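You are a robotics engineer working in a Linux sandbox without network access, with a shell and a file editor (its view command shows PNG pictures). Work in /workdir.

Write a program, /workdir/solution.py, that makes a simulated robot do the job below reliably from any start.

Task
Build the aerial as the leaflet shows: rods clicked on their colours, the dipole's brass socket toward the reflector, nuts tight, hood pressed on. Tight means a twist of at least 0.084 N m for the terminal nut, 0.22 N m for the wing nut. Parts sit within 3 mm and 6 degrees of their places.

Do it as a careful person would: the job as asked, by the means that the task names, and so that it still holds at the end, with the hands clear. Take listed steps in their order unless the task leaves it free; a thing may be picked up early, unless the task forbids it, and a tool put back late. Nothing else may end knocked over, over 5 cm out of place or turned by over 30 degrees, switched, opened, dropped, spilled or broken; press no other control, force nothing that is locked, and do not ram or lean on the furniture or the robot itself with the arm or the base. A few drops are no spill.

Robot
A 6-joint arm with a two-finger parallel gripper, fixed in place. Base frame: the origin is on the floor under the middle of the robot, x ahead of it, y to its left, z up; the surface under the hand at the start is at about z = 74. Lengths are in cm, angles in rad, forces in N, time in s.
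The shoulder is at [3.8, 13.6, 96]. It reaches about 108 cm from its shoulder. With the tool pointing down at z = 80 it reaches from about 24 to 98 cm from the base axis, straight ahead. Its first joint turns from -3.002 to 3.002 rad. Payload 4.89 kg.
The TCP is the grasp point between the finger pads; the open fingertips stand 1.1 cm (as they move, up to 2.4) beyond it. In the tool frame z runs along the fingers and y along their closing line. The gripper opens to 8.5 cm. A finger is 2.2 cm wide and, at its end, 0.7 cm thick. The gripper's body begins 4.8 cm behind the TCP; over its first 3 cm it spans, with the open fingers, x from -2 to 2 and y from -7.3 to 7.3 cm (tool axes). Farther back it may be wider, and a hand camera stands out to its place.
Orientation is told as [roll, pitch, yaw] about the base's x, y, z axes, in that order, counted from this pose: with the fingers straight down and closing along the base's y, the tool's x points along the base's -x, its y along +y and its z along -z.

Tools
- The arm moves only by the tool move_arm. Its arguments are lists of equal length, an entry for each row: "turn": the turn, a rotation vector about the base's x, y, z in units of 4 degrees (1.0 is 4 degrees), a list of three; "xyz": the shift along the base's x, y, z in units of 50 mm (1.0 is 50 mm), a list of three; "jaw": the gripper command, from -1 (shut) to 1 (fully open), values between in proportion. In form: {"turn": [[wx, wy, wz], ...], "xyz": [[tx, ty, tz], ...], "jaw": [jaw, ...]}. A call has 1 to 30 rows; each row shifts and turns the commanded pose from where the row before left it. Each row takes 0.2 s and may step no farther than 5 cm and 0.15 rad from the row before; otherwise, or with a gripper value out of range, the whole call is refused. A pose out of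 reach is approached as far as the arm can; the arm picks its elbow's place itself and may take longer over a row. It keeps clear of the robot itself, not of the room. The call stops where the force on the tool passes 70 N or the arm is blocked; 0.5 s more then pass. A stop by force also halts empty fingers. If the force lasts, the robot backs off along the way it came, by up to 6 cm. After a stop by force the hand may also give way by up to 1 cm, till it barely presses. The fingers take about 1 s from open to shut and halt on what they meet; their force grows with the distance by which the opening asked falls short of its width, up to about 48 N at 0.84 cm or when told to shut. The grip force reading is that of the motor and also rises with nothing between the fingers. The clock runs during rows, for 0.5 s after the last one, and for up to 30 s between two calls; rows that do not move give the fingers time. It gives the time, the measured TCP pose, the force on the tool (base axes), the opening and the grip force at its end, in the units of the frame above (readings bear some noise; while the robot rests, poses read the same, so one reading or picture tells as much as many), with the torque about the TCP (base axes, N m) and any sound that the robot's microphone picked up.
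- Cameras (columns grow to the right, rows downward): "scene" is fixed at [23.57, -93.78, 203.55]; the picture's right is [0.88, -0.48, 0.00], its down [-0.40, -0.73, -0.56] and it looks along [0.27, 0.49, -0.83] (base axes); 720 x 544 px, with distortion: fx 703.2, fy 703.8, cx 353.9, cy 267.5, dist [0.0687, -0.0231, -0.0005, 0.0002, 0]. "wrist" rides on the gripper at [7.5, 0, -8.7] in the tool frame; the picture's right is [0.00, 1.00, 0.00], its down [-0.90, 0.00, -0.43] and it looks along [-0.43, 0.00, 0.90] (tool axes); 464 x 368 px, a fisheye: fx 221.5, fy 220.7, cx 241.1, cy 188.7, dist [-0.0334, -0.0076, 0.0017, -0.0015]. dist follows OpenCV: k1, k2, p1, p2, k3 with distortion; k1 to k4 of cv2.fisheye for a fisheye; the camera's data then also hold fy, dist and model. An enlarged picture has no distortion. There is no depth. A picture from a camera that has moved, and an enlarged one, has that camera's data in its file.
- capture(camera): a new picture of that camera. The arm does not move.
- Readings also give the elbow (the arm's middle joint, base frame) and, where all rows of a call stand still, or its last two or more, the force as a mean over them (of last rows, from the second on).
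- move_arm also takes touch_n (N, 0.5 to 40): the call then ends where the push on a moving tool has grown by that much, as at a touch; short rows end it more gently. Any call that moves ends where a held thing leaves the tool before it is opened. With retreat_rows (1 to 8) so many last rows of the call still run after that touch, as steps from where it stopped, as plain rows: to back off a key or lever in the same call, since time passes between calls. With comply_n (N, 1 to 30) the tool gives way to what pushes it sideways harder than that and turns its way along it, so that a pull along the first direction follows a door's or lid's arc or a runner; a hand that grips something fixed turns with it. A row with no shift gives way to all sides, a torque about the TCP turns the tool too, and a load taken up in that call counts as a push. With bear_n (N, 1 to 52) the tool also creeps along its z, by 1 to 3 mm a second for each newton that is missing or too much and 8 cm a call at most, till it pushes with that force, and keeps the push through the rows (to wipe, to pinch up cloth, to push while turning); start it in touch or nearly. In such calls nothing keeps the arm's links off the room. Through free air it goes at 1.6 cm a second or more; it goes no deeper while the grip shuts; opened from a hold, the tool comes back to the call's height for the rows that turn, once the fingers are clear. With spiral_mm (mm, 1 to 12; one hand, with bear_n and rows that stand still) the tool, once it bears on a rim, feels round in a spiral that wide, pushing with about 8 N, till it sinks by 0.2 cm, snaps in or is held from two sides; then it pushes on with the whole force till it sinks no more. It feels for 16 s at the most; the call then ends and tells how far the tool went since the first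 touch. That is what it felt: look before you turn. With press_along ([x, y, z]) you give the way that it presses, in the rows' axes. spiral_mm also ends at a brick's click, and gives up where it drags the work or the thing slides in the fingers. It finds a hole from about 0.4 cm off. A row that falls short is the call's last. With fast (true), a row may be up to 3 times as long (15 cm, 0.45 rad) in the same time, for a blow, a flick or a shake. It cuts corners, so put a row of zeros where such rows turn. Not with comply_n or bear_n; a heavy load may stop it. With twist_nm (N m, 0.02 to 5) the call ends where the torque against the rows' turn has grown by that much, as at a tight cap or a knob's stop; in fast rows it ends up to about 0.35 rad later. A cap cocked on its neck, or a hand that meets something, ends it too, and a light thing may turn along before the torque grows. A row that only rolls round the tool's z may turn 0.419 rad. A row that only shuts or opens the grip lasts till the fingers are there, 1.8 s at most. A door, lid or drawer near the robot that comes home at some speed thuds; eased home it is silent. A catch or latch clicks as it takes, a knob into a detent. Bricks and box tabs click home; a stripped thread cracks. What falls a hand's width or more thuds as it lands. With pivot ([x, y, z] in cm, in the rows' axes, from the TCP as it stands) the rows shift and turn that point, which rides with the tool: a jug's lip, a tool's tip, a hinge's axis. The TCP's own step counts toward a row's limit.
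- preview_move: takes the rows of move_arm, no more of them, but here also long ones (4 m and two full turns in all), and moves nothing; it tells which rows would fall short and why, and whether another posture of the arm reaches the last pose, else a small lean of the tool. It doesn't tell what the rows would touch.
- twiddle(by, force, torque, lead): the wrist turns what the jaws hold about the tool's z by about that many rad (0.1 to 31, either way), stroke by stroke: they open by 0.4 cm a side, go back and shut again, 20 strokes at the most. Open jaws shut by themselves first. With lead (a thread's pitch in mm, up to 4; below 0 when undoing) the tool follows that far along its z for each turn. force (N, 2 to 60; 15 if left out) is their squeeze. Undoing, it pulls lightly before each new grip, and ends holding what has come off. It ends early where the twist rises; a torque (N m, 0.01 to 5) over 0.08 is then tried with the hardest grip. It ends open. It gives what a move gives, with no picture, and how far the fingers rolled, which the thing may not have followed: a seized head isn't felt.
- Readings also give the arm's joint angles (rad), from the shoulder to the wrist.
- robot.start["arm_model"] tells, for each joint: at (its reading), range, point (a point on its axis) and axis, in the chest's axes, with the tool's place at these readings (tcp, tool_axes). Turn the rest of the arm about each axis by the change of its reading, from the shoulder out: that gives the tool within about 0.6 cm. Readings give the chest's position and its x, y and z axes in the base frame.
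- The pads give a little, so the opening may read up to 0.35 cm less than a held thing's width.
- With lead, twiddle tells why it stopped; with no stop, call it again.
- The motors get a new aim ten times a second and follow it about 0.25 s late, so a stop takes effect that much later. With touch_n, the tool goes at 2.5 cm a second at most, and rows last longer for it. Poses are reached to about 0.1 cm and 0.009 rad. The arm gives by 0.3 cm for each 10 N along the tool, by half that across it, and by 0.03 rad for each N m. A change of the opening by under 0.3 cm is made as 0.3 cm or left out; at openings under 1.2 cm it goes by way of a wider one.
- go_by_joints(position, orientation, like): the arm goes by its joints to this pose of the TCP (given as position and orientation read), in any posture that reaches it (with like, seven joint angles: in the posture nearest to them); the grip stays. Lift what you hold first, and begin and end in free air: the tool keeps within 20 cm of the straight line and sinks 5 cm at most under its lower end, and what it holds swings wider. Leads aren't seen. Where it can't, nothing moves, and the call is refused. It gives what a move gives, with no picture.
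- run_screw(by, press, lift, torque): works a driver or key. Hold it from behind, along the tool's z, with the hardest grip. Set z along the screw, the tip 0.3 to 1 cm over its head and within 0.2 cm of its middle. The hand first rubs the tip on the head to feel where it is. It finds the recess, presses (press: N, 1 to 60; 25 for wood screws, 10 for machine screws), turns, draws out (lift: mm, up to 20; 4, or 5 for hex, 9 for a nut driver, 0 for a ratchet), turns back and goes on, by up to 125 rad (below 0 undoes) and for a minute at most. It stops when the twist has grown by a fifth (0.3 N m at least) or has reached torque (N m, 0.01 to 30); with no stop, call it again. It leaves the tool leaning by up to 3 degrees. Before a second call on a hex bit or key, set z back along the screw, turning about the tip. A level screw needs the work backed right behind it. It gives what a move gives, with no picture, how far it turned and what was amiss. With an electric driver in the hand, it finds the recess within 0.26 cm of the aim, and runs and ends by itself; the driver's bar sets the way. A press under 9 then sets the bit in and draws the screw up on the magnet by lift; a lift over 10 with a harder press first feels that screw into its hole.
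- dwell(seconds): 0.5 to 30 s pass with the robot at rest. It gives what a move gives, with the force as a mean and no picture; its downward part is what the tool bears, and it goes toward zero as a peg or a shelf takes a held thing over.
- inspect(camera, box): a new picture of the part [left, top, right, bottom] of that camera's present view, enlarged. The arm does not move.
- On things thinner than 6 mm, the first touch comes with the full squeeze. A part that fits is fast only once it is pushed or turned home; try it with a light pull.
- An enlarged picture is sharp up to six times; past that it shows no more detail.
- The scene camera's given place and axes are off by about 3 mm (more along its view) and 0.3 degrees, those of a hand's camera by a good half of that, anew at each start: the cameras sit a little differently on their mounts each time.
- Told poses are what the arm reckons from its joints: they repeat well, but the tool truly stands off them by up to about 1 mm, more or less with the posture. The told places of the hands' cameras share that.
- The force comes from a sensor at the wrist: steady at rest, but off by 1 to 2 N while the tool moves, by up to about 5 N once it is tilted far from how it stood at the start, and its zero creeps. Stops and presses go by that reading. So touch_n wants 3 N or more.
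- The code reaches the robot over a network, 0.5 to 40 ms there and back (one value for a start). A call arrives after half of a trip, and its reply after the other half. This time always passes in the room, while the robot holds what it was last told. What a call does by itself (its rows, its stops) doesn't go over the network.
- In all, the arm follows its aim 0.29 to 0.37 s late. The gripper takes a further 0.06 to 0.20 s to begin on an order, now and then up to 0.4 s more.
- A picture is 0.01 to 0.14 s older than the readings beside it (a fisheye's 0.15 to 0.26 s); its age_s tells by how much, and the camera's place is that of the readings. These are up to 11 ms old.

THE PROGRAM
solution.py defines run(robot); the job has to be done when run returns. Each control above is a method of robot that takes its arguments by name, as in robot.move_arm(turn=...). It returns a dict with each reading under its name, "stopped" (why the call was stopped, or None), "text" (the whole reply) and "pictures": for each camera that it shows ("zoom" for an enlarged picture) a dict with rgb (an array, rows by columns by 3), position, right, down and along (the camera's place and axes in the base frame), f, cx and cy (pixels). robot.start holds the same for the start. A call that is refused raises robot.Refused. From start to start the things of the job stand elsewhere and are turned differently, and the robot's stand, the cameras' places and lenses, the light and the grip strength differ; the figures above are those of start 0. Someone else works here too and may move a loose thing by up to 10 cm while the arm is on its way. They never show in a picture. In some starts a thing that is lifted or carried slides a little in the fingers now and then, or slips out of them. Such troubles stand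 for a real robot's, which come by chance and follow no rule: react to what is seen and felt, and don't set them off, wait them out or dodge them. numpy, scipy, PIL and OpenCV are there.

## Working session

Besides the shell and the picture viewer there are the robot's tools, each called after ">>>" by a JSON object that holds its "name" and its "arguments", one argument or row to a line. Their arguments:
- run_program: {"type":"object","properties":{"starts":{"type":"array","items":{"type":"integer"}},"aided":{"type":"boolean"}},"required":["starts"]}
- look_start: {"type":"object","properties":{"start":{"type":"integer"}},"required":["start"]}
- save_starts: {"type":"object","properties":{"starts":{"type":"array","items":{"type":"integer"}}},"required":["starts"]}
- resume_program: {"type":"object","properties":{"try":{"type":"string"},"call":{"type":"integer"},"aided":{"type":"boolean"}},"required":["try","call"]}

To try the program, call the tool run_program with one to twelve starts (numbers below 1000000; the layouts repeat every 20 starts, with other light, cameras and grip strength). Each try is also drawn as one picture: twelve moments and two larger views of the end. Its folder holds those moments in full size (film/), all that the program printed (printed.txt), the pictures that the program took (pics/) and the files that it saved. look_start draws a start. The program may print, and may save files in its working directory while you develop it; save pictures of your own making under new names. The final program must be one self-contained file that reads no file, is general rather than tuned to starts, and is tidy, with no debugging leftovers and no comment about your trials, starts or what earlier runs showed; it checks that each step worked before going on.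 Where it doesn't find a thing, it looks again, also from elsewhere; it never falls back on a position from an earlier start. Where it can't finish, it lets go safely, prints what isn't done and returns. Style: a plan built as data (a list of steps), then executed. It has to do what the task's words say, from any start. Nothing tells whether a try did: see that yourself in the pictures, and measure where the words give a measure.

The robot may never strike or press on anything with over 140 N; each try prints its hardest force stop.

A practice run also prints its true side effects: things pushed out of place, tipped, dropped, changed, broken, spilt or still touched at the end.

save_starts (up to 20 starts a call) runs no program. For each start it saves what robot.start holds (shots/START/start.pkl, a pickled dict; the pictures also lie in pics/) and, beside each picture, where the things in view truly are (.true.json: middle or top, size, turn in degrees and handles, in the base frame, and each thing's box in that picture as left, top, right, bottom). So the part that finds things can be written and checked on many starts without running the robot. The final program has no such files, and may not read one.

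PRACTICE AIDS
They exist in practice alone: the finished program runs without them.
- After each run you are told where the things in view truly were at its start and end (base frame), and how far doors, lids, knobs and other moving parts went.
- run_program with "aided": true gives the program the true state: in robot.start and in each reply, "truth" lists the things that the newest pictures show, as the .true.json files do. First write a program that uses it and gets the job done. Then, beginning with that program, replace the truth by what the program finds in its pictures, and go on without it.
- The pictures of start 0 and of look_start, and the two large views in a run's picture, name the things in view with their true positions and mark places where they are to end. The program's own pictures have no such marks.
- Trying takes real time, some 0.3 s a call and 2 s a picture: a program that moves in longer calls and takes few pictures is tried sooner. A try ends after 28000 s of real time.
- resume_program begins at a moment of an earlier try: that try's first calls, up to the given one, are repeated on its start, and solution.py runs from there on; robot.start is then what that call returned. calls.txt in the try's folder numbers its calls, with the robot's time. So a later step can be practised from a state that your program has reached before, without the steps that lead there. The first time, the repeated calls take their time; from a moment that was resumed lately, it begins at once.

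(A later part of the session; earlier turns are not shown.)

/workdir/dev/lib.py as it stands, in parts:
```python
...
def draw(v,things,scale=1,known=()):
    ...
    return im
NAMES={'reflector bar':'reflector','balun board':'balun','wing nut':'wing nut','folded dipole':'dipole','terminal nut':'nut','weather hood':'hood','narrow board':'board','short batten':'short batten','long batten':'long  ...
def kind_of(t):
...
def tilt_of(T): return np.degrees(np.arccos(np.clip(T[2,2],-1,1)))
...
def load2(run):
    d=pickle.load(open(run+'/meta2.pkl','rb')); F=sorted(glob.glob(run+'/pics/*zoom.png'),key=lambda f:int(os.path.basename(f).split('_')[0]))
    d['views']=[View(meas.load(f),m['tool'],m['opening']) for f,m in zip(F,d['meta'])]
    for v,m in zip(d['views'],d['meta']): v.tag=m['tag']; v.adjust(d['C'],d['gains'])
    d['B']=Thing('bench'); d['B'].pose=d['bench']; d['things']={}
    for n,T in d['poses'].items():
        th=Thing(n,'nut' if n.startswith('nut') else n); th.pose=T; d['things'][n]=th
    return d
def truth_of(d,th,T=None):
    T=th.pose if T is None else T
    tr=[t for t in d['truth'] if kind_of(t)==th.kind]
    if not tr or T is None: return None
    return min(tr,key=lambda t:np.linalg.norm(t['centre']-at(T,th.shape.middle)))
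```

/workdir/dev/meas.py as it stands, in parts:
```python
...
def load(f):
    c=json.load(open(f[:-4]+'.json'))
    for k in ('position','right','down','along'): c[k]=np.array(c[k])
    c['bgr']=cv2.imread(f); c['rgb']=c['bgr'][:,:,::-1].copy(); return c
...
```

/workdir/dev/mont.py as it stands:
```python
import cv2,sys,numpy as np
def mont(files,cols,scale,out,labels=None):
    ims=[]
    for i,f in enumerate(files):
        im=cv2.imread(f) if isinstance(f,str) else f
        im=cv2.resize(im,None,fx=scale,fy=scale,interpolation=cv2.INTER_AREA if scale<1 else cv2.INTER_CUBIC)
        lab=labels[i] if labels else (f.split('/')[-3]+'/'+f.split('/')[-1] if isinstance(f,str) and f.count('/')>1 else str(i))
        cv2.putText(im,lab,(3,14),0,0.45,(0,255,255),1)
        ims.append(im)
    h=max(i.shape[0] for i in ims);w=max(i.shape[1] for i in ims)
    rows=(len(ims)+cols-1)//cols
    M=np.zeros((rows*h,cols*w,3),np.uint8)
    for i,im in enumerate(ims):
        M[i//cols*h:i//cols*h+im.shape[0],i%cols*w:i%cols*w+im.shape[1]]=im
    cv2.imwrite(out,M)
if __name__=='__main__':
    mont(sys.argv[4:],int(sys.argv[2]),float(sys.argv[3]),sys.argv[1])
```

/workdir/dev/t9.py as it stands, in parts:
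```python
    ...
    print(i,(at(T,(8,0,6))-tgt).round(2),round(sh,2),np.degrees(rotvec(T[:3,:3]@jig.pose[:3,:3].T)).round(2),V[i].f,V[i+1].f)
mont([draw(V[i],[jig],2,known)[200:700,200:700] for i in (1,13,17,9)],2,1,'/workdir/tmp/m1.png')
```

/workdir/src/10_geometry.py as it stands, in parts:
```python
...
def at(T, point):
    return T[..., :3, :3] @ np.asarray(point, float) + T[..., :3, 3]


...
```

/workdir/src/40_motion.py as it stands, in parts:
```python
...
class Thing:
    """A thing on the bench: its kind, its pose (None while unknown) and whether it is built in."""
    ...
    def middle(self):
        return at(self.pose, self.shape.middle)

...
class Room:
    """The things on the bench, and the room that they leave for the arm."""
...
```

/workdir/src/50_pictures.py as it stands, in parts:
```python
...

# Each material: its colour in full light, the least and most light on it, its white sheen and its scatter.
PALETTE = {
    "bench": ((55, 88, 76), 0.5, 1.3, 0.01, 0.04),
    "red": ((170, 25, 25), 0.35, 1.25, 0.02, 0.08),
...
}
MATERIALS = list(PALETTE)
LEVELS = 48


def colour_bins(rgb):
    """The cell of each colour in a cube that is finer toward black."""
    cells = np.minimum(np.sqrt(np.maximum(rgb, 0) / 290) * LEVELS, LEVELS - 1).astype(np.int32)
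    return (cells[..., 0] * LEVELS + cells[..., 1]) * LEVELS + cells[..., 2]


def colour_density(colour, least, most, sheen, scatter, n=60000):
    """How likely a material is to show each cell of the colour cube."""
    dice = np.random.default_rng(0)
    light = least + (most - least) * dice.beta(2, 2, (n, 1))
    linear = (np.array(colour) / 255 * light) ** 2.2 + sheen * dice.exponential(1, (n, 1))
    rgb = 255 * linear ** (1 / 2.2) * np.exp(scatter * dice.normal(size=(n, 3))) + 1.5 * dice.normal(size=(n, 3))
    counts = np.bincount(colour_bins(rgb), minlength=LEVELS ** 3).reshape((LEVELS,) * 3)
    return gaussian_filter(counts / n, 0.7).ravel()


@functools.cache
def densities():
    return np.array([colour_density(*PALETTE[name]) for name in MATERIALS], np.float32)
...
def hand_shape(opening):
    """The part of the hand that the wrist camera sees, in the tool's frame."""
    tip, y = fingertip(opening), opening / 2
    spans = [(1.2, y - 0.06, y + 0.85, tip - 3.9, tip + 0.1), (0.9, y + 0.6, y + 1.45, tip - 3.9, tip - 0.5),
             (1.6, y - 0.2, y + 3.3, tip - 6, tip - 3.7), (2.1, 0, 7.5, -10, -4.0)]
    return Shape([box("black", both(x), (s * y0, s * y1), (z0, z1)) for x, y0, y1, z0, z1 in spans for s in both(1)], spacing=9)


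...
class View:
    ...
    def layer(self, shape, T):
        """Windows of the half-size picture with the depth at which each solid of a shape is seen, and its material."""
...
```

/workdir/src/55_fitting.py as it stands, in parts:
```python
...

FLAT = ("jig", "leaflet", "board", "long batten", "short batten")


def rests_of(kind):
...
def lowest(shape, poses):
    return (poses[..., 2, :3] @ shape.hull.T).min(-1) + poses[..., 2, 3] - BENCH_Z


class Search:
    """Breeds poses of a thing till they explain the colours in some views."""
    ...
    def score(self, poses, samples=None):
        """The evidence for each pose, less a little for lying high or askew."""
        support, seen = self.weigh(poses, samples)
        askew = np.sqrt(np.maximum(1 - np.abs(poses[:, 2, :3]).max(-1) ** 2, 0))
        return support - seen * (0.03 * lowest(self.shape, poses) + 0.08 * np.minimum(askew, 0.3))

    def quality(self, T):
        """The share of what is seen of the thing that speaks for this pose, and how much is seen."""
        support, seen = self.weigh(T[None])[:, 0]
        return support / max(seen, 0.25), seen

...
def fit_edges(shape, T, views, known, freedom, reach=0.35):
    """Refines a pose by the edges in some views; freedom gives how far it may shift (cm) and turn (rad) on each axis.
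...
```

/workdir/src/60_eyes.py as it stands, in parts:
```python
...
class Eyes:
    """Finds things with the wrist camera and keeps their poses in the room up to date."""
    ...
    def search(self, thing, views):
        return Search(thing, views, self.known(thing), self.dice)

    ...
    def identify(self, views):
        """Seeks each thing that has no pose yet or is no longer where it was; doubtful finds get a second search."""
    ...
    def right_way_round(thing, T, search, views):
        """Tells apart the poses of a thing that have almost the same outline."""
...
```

```bash
cd /workdir && cat > dev/t5.py <<'E'
# close-up search + edge fit for each part, constrained to the true tilt; saves poses (gt.pkl)
exec(open('/workdir/dev/lib.py').read())
for run in sys.argv[1:]:
    d=load2(run); dice=np.random.default_rng(0); TH=d['things']; s=''
    SV=[v for v in d['views'] if v.tag=='survey']
    for th in TH.values():
        if th.kind in FLAT and th.kind!='jig' and th.pose is not None:
            th.pose=fit_edges(th.shape,th.pose,[v for v in d['views']][::3],[d['B']]+[t for t in TH.values() if t is not th and t.pose is not None],[.5,.5,.01,.001,.001,.05],.6)[0]
    E=[]
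    for th in TH.values():
        V=[v for v in d['views'] if v.tag[0]==th.name]
        if len(V)<6: continue
        t=truth_of(d,th); oth=[d['B']]+[x for x in TH.values() if x is not th and x.pose is not None]
        S=Search(th,V,oth,dice); sc=S.score
        S.score=lambda P,n=None:sc(P,n)-.1*np.maximum(np.abs(np.degrees(np.arccos(P[:,2,2].clip(-1,1)))-t['tilt'])-8,0)
        T=S.run(lambda P:np.linalg.norm((P-t['centre'])[:,:2],axis=-1)<1+th.shape.radius*.5,[th.pose])
        T2,sh=fit_edges(th.shape,T,V,oth,[.3]*3+[.15]*3); th.pose=Eyes.right_way_round(th,T2,S,V[1::2]); e=th.middle()-t['centre']
        if abs(tilt_of(th.pose)-t['tilt'])>6 or np.linalg.norm(e)>.3 or sh<.4: s+='\n   %-11s q %.2f share %.2f tilt %3.0f/%3.0f lift %.2f %s'%(th.name,S.quality(T2)[0],sh,tilt_of(th.pose),t['tilt'],lowest(th.shape,T2),e.round(2))
        E.append(e)
    print(run,'median',np.median(E,0).round(2),'mad',np.median(np.abs(E-np.median(E,0)),0).round(2),s,flush=True)
    pickle.dump({n:t.pose for n,t in TH.items()},open(run+'/gt.pkl','wb'))
E
(timeout 550 python3 dev/t5.py runs/023_start4[1-4] runs/023_start50 > tmp/a.txt 2>&1 &) ; timeout 550 python3 dev/t5.py runs/023_start4[6-9] > tmp/b.txt 2>&1; sleep 45; cat tmp/a.txt tmp/b.txt
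```

```text
runs/023_start41 median [ 0.1   0.09 -0.  ] mad [0.03 0.04 0.03] 
runs/023_start42 median [0.01 0.02 0.06] mad [0.06 0.03 0.03] 
runs/023_start43 median [-0.    0.14  0.03] mad [0.02 0.03 0.03] 
runs/023_start44 median [-0.03  0.04  0.07] mad [0.04 0.03 0.04] 
runs/023_start50 median [-0.04  0.07  0.05] mad [0.03 0.04 0.04] 
runs/023_start46 median [ 0.06 -0.01  0.  ] mad [0.02 0.03 0.02] 
runs/023_start47 median [-0.05  0.14  0.04] mad [0.01 0.01 0.02] 
runs/023_start48 median [-0.13 -0.04  0.02] mad [0.02 0.02 0.03] 
runs/023_start49 median [-0.11  0.09  0.05] mad [0.02 0.03 0.02] 
```

```bash
cd /workdir && cat > dev/t10.py <<'E'
# labelled pixels per (kind, material)
exec(open('/workdir/dev/lib.py').read())
from collections import defaultdict
P=defaultdict(list); rng=np.random.default_rng(0)
for run in sys.argv[1:]:
    d=load2(run); G=pickle.load(open(run+'/gt.pkl','rb')); TH=d['things']
    for n,T in G.items(): TH[n].pose=T
    K=[d['B']]+[t for t in TH.values() if t.pose is not None]
    for v in d['views']:
        dep=np.full(v.bins.shape,np.inf); lab=np.full(v.bins.shape,-1); names=[]
        for nm,shape,T in [('hand',hand_shape(round(v.opening,1)),v.tool)]+[(t.kind,t.shape,t.pose) for t in K]:
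            for w,seen,i in v.layer(shape,T):
                key=(nm.split()[-1],MATERIALS[i])
                if key not in names: names.append(key)
                lab[w][seen<dep[w]]=names.index(key); dep[w]=np.minimum(dep[w],seen)
        k=np.ones((3,3)); l=(lab+1).astype(np.uint8); pure=(cv2.erode(l,k)==cv2.dilate(l,k))
        for j,key in enumerate(names):
            px=v.small[(lab==j)&pure]*d['gains']
            if len(px): P[key].append(px[rng.permutation(len(px))[:150]])
        v.layers={}
P={k:np.concatenate(x) for k,x in P.items()}; pickle.dump(P,open('tmp/px.pkl','wb'))
ims=[];L=[]
for k,x in sorted(P.items(),key=lambda kv:kv[0][::-1]):
    x=x[rng.integers(len(x),size=900)]; x=x[np.argsort(x.sum(1))].reshape(30,30,3); ims.append(cv2.resize(x.clip(0,255).astype(np.uint8)[...,::-1],None,fx=5,fy=5,interpolation=cv2.INTER_NEAREST)); L.append(' '.join(k))
mont(ims,8,1,'tmp/m1.png',L)
E
timeout 550 python3 dev/t10.py runs/023_start4? runs/023_start50
```

```text
(no output)
```

View /workdir/tmp/m1.png

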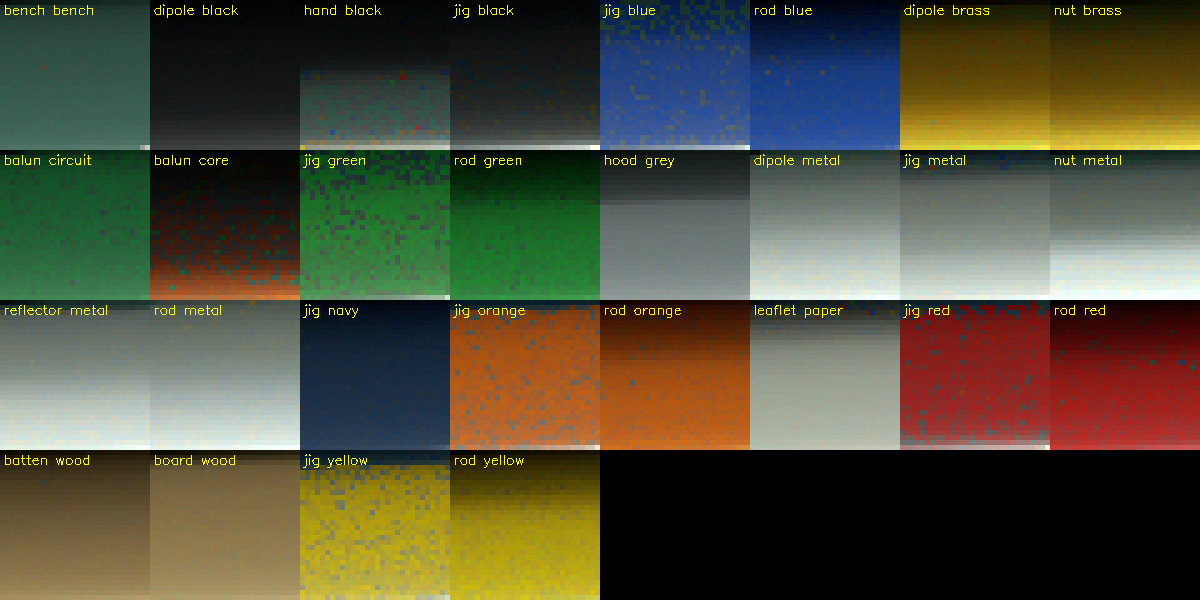

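```bash
cd /workdir && python3 - <<'E'
s=open('src/50_pictures.py').read()
a=s.index('def colour_density'); b=s.index('@functools.cache\ndef densities')
s=s[:a]+'''def colour_density(scatter, *shades, n=100000):
    """How likely a material is to show each cell of the colour cube."""
    dice = np.random.default_rng(0)
    light = dice.random(n)
    roots = np.array([np.interp(light, SHADE_RANKS, channel) for channel in np.sqrt(shades).T]).T
    blur = scatter * np.exp(0.4 * dice.normal(size=(n, 1))) * (dice.normal(size=(n, 3)) + 1.5 * dice.normal(size=(n, 1)))
    counts = np.bincount(colour_bins(np.maximum(roots + blur, 0) ** 2), minlength=LEVELS ** 3)
    return gaussian_filter(counts.reshape((LEVELS,) * 3) / n, 0.5).ravel()


'''+s[b:]
s=s.replace("LEVELS = 48\n","SHADE_RANKS = (0.0, 0.12, 0.5, 0.88, 1.0)\nLEVELS = 56\n")
open('src/50_pictures.py','w').write(s)
E
cat > dev/t11.py <<'E'
exec(open('/workdir/dev/lib.py').read())
P=pickle.load(open('tmp/px.pkl','rb')); rng=np.random.default_rng(0)
src={'bench':['bench'],'black':['dipole','dipole','jig'],'metal':['nut','reflector','rod','dipole','jig'],'brass':['nut'],'wood':['batten','board'],'grey':['hood'],'navy':['jig'],'paper':['leaflet'],'circuit':['balun'],'core':['balun']}
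out='PALETTE = {\n'
for m in MATERIALS:
    x=np.concatenate([P[k,m][rng.integers(len(P[k,m]),size=6000)] for k in src.get(m,['rod','rod','jig'])])
    if m=='core': x=x[x[:,1]<x[:,0]+6]
    if m in('red','orange','yellow','blue','green'):
        c=x/x.sum(1,keepdims=True).clip(1); x=x[np.linalg.norm(c-np.median(c,0),axis=1)<.2]
    x=x[np.argsort(np.sqrt(x).sum(1))]; n=len(x)
    sh=[tuple(int(v) for v in np.median(x[int(a*n):int(b*n)],0)) for a,b in((.005,.025),(.1,.14),(.46,.54),(.86,.9),(.975,.995))]
    b=colour_bins(x); sc=[.1,.13,.16,.2,.25,.3,.4,.5]; ll=[np.log(colour_density(s,*sh)[b]+1e-6).mean() for s in sc]
    out+='    "%s": (%s, %s),\n'%(m,sc[int(np.argmax(ll))],', '.join(map(str,sh)))
out+='}\n'; print(out)
s=open('src/50_pictures.py').read(); a=s.index('# Each material'); b=s.index('MATERIALS =')
open('src/50_pictures.py','w').write(s[:a]+'# Each material: how much its colour scatters, then its colours from deep shade to full light.\n'+out+s[b:])
E
timeout 300 python3 dev/t11.py; grep -n 'PALETTE\["bench"\]\|PALETTE\[.bench' src/* dev/*
```

```text
PALETTE = {
    "bench": (0.1, (16, 31, 24), (37, 62, 53), (52, 84, 73), (68, 103, 90), (84, 122, 108)),
    "red": (0.3, (17, 3, 2), (61, 7, 6), (140, 30, 25), (165, 47, 43), (183, 69, 65)),
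    "orange": (0.3, (37, 12, 2), (78, 32, 5), (167, 84, 22), (183, 99, 40), (194, 117, 57)),
    "yellow": (0.4, (25, 20, 1), (64, 55, 3), (171, 153, 16), (189, 173, 43), (201, 189, 69)),
    "green": (0.25, (2, 15, 4), (7, 53, 14), (29, 111, 41), (54, 131, 64), (72, 147, 81)),
    "blue": (0.25, (1, 5, 13), (5, 19, 53), (27, 61, 128), (48, 82, 151), (67, 98, 162)),
    "navy": (0.16, (2, 6, 12), (8, 18, 31), (24, 42, 62), (38, 58, 82), (53, 72, 94)),
    "black": (0.1, (2, 3, 3), (5, 7, 6), (19, 21, 21), (50, 54, 52), (95, 105, 97)),
    "brass": (0.3, (13, 13, 0), (31, 32, 3), (89, 67, 7), (198, 169, 46), (230, 213, 69)),
    "wood": (0.1, (22, 18, 7), (62, 51, 28), (123, 104, 65), (153, 133, 88), (171, 153, 105)),
    "grey": (0.1, (17, 23, 21), (33, 40, 37), (103, 112, 111), (131, 142, 141), (150, 160, 158)),
    "metal": (0.1, (19, 34, 33), (69, 80, 74), (128, 139, 130), (211, 224, 214), (238, 251, 246)),
    "paper": (0.1, (18, 26, 29), (61, 65, 57), (148, 155, 140), (173, 181, 165), (189, 194, 179)),
    "circuit": (0.16, (8, 38, 17), (19, 71, 35), (29, 93, 49), (55, 115, 72), (67, 135, 86)),
    "core": (0.5, (2, 3, 1), (5, 6, 3), (37, 22, 15), (126, 63, 31), (193, 117, 58)),
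}

src/60_eyes.py:115:        self.gains = PALETTE["bench"][0] / np.median(pixels[greenish(pixels)], 0)
dev/lib.py:13:    d['gains']=np.array(PALETTE['bench'][0])/np.median(px[m],0)
```

```bash
cd /workdir && python3 - <<'E'
s=open('src/50_pictures.py').read()
s=s.replace("LEVELS = 56\n","BENCH_GREEN = np.array([55, 88, 76])\nLEVELS = 56\n")
open('src/50_pictures.py','w').write(s)
s=open('src/60_eyes.py').read()
s=s.replace('PALETTE["bench"][0] /','BENCH_GREEN /')
open('src/60_eyes.py','w').write(s)
s=open('src/55_fitting.py').read()
s=s.replace('''FLAT = ("jig", "leaflet", "board", "long batten", "short batten")
''','''FLAT = ("jig", "leaflet", "board", "long batten", "short batten")
STEADY = ("dipole", "hood", "balun", "reflector")
''')
s=s.replace('''        """The evidence for each pose, less a little for lying high or askew."""''','''        """The evidence for each pose, less a little for lying high, askew or, if it is steady on its feet, overturned."""''')
s=s.replace('''        return support - seen * (0.03 * lowest(self.shape, poses) + 0.08 * np.minimum(askew, 0.3))''','''        overturned = (self.kind in STEADY) * (poses[:, 2, 2] < 0.5)
        return support - seen * (0.03 * lowest(self.shape, poses) + 0.12 * np.minimum(askew, 0.3) + 0.12 * overturned)''')
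open('src/55_fitting.py','w').write(s)
E
sed -i "s/np.array(PALETTE\['bench'\]\[0\])/BENCH_GREEN/" dev/lib.py
cat >> dev/lib.py <<'E'
def offline_eyes(d):
    room=Room(None,{n:Thing(n,'nut' if n.startswith('nut') else n) for n in d['poses']}); room.bench.pose=d['bench']
    E=Eyes.__new__(Eyes); E.room=room; E.dice=np.random.default_rng(1); E.gains=d['gains']; E.correction=d['C']; return E
E
cat > dev/t12.py <<'E'
exec(open('/workdir/dev/lib.py').read())
for run in sys.argv[1:]:
    d=load2(run); E=offline_eyes(d); V=[v for v in d['views'] if v.tag=='survey']; t0=time.time(); E.identify(V); out=[]; Q=[]
    for n,th in E.room.things.items():
        P=th.pose; tr=truth_of(d,th)
        if P is None: out.append(n+' NONE'); continue
        q=E.search(th,V).quality(P); Q.append('%.2f'%q[0])
        if tr is None: continue
        err=np.linalg.norm(at(P,th.shape.middle)-tr['centre'])
        if err>.9+(n=='leaflet') or (abs(tilt_of(P)-tr['tilt'])>20 and th.kind!='nut'): out.append('%s %.1f %d/%d q%.2f %s'%(n,err,tilt_of(P),tr['tilt'],q[0],th.middle().round(0) if err>2 else ''))
    print(run[-2:],int(time.time()-t0),' '.join(Q),'\n    ','; '.join(out),flush=True)
    pickle.dump({n:t.pose for n,t in E.room.things.items()},open(run+'/sv.pkl','wb'))
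E
cat > dev/two.sh <<'E'
#!/bin/bash
# two.sh script runs... : halves on two cpus
S=$1; shift; A=("$@"); n=$(( (${#A[@]}+1)/2 ))
timeout 560 python3 $S "${A[@]:0:$n}" > tmp/a.txt 2>&1 &
timeout 560 python3 $S "${A[@]:$n}" > tmp/b.txt 2>&1; wait; cat tmp/a.txt tmp/b.txt
E
chmod +x dev/two.sh; dev/two.sh dev/t12.py runs/023_start4? runs/023_start50
```

```text
41 10 0.72 0.87 0.95 0.93 0.93 0.79 0.69 0.62 0.77 0.79 0.80 0.88 0.91 0.67 0.54 0.74 0.86 
     reflector 0.6 33/0 q0.88 
42 7 0.72 0.86 0.95 0.94 0.92 0.82 0.79 0.67 0.71 0.75 0.77 0.65 0.85 0.69 0.77 0.59 0.96 
     reflector 73.5 55/0 q0.65 [103.   0.  77.]; wing nut 12.3 46/90 q0.96 [ 42. -34.  75.]
43 7 0.69 0.70 0.95 0.93 0.94 0.84 0.75 0.63 0.42 0.73 0.78 0.70 0.89 0.62 0.61 0.55 0.85 
     
44 8 0.70 0.83 0.90 0.94 0.92 0.82 0.72 0.61 0.74 0.77 0.75 0.79 0.92 0.62 0.47 0.46 0.95 
     reflector 85.8 56/0 q0.79 [97.  4. 75.]; wing nut 26.0 51/90 q0.95 [ 42. -51.  75.]
46 8 0.75 0.82 0.91 0.89 0.87 0.79 0.72 0.70 0.70 0.76 0.64 0.95 0.88 0.61 0.63 0.71 0.88 
     
47 11 0.64 0.84 0.95 0.94 0.94 0.75 0.67 0.64 0.74 0.73 0.77 0.89 0.92 0.59 0.60 0.68 0.87 
     
48 7 0.69 0.87 0.94 0.91 0.94 0.87 0.69 0.66 0.74 0.82 0.75 0.89 0.80 0.57 0.56 0.48 0.87 
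     reflector 0.8 37/0 q0.89 
49 8 0.70 0.80 0.93 0.93 0.87 0.77 0.70 0.61 0.71 0.75 0.76 0.89 0.90 0.68 0.45 0.39 0.88 
     
50 8 0.74 0.86 0.95 0.93 0.93 0.81 0.74 0.61 0.72 0.78 0.77 0.91 0.92 0.69 0.65 0.69 0.50 
     reflector 0.4 28/0 q0.91 ; wing nut 63.2 44/90 q0.50 [85. 15. 75.]
```

```bash
cd /workdir && cat > dev/t13.py <<'E'
exec(open('/workdir/dev/lib.py').read())
d=load2(sys.argv[1]); V=[v for v in d['views'] if v.tag=='survey']
for n,T in pickle.load(open(sys.argv[1]+'/sv.pkl','rb')).items(): d['things'][n].pose=T
T=[t for t in d['things'].values() if t.pose is not None]
mont([draw(v,T) for v in V],4,.8,'/workdir/tmp/m1.png')
E
timeout 100 python3 dev/t13.py runs/023_start50
```

```text
(no output)
```

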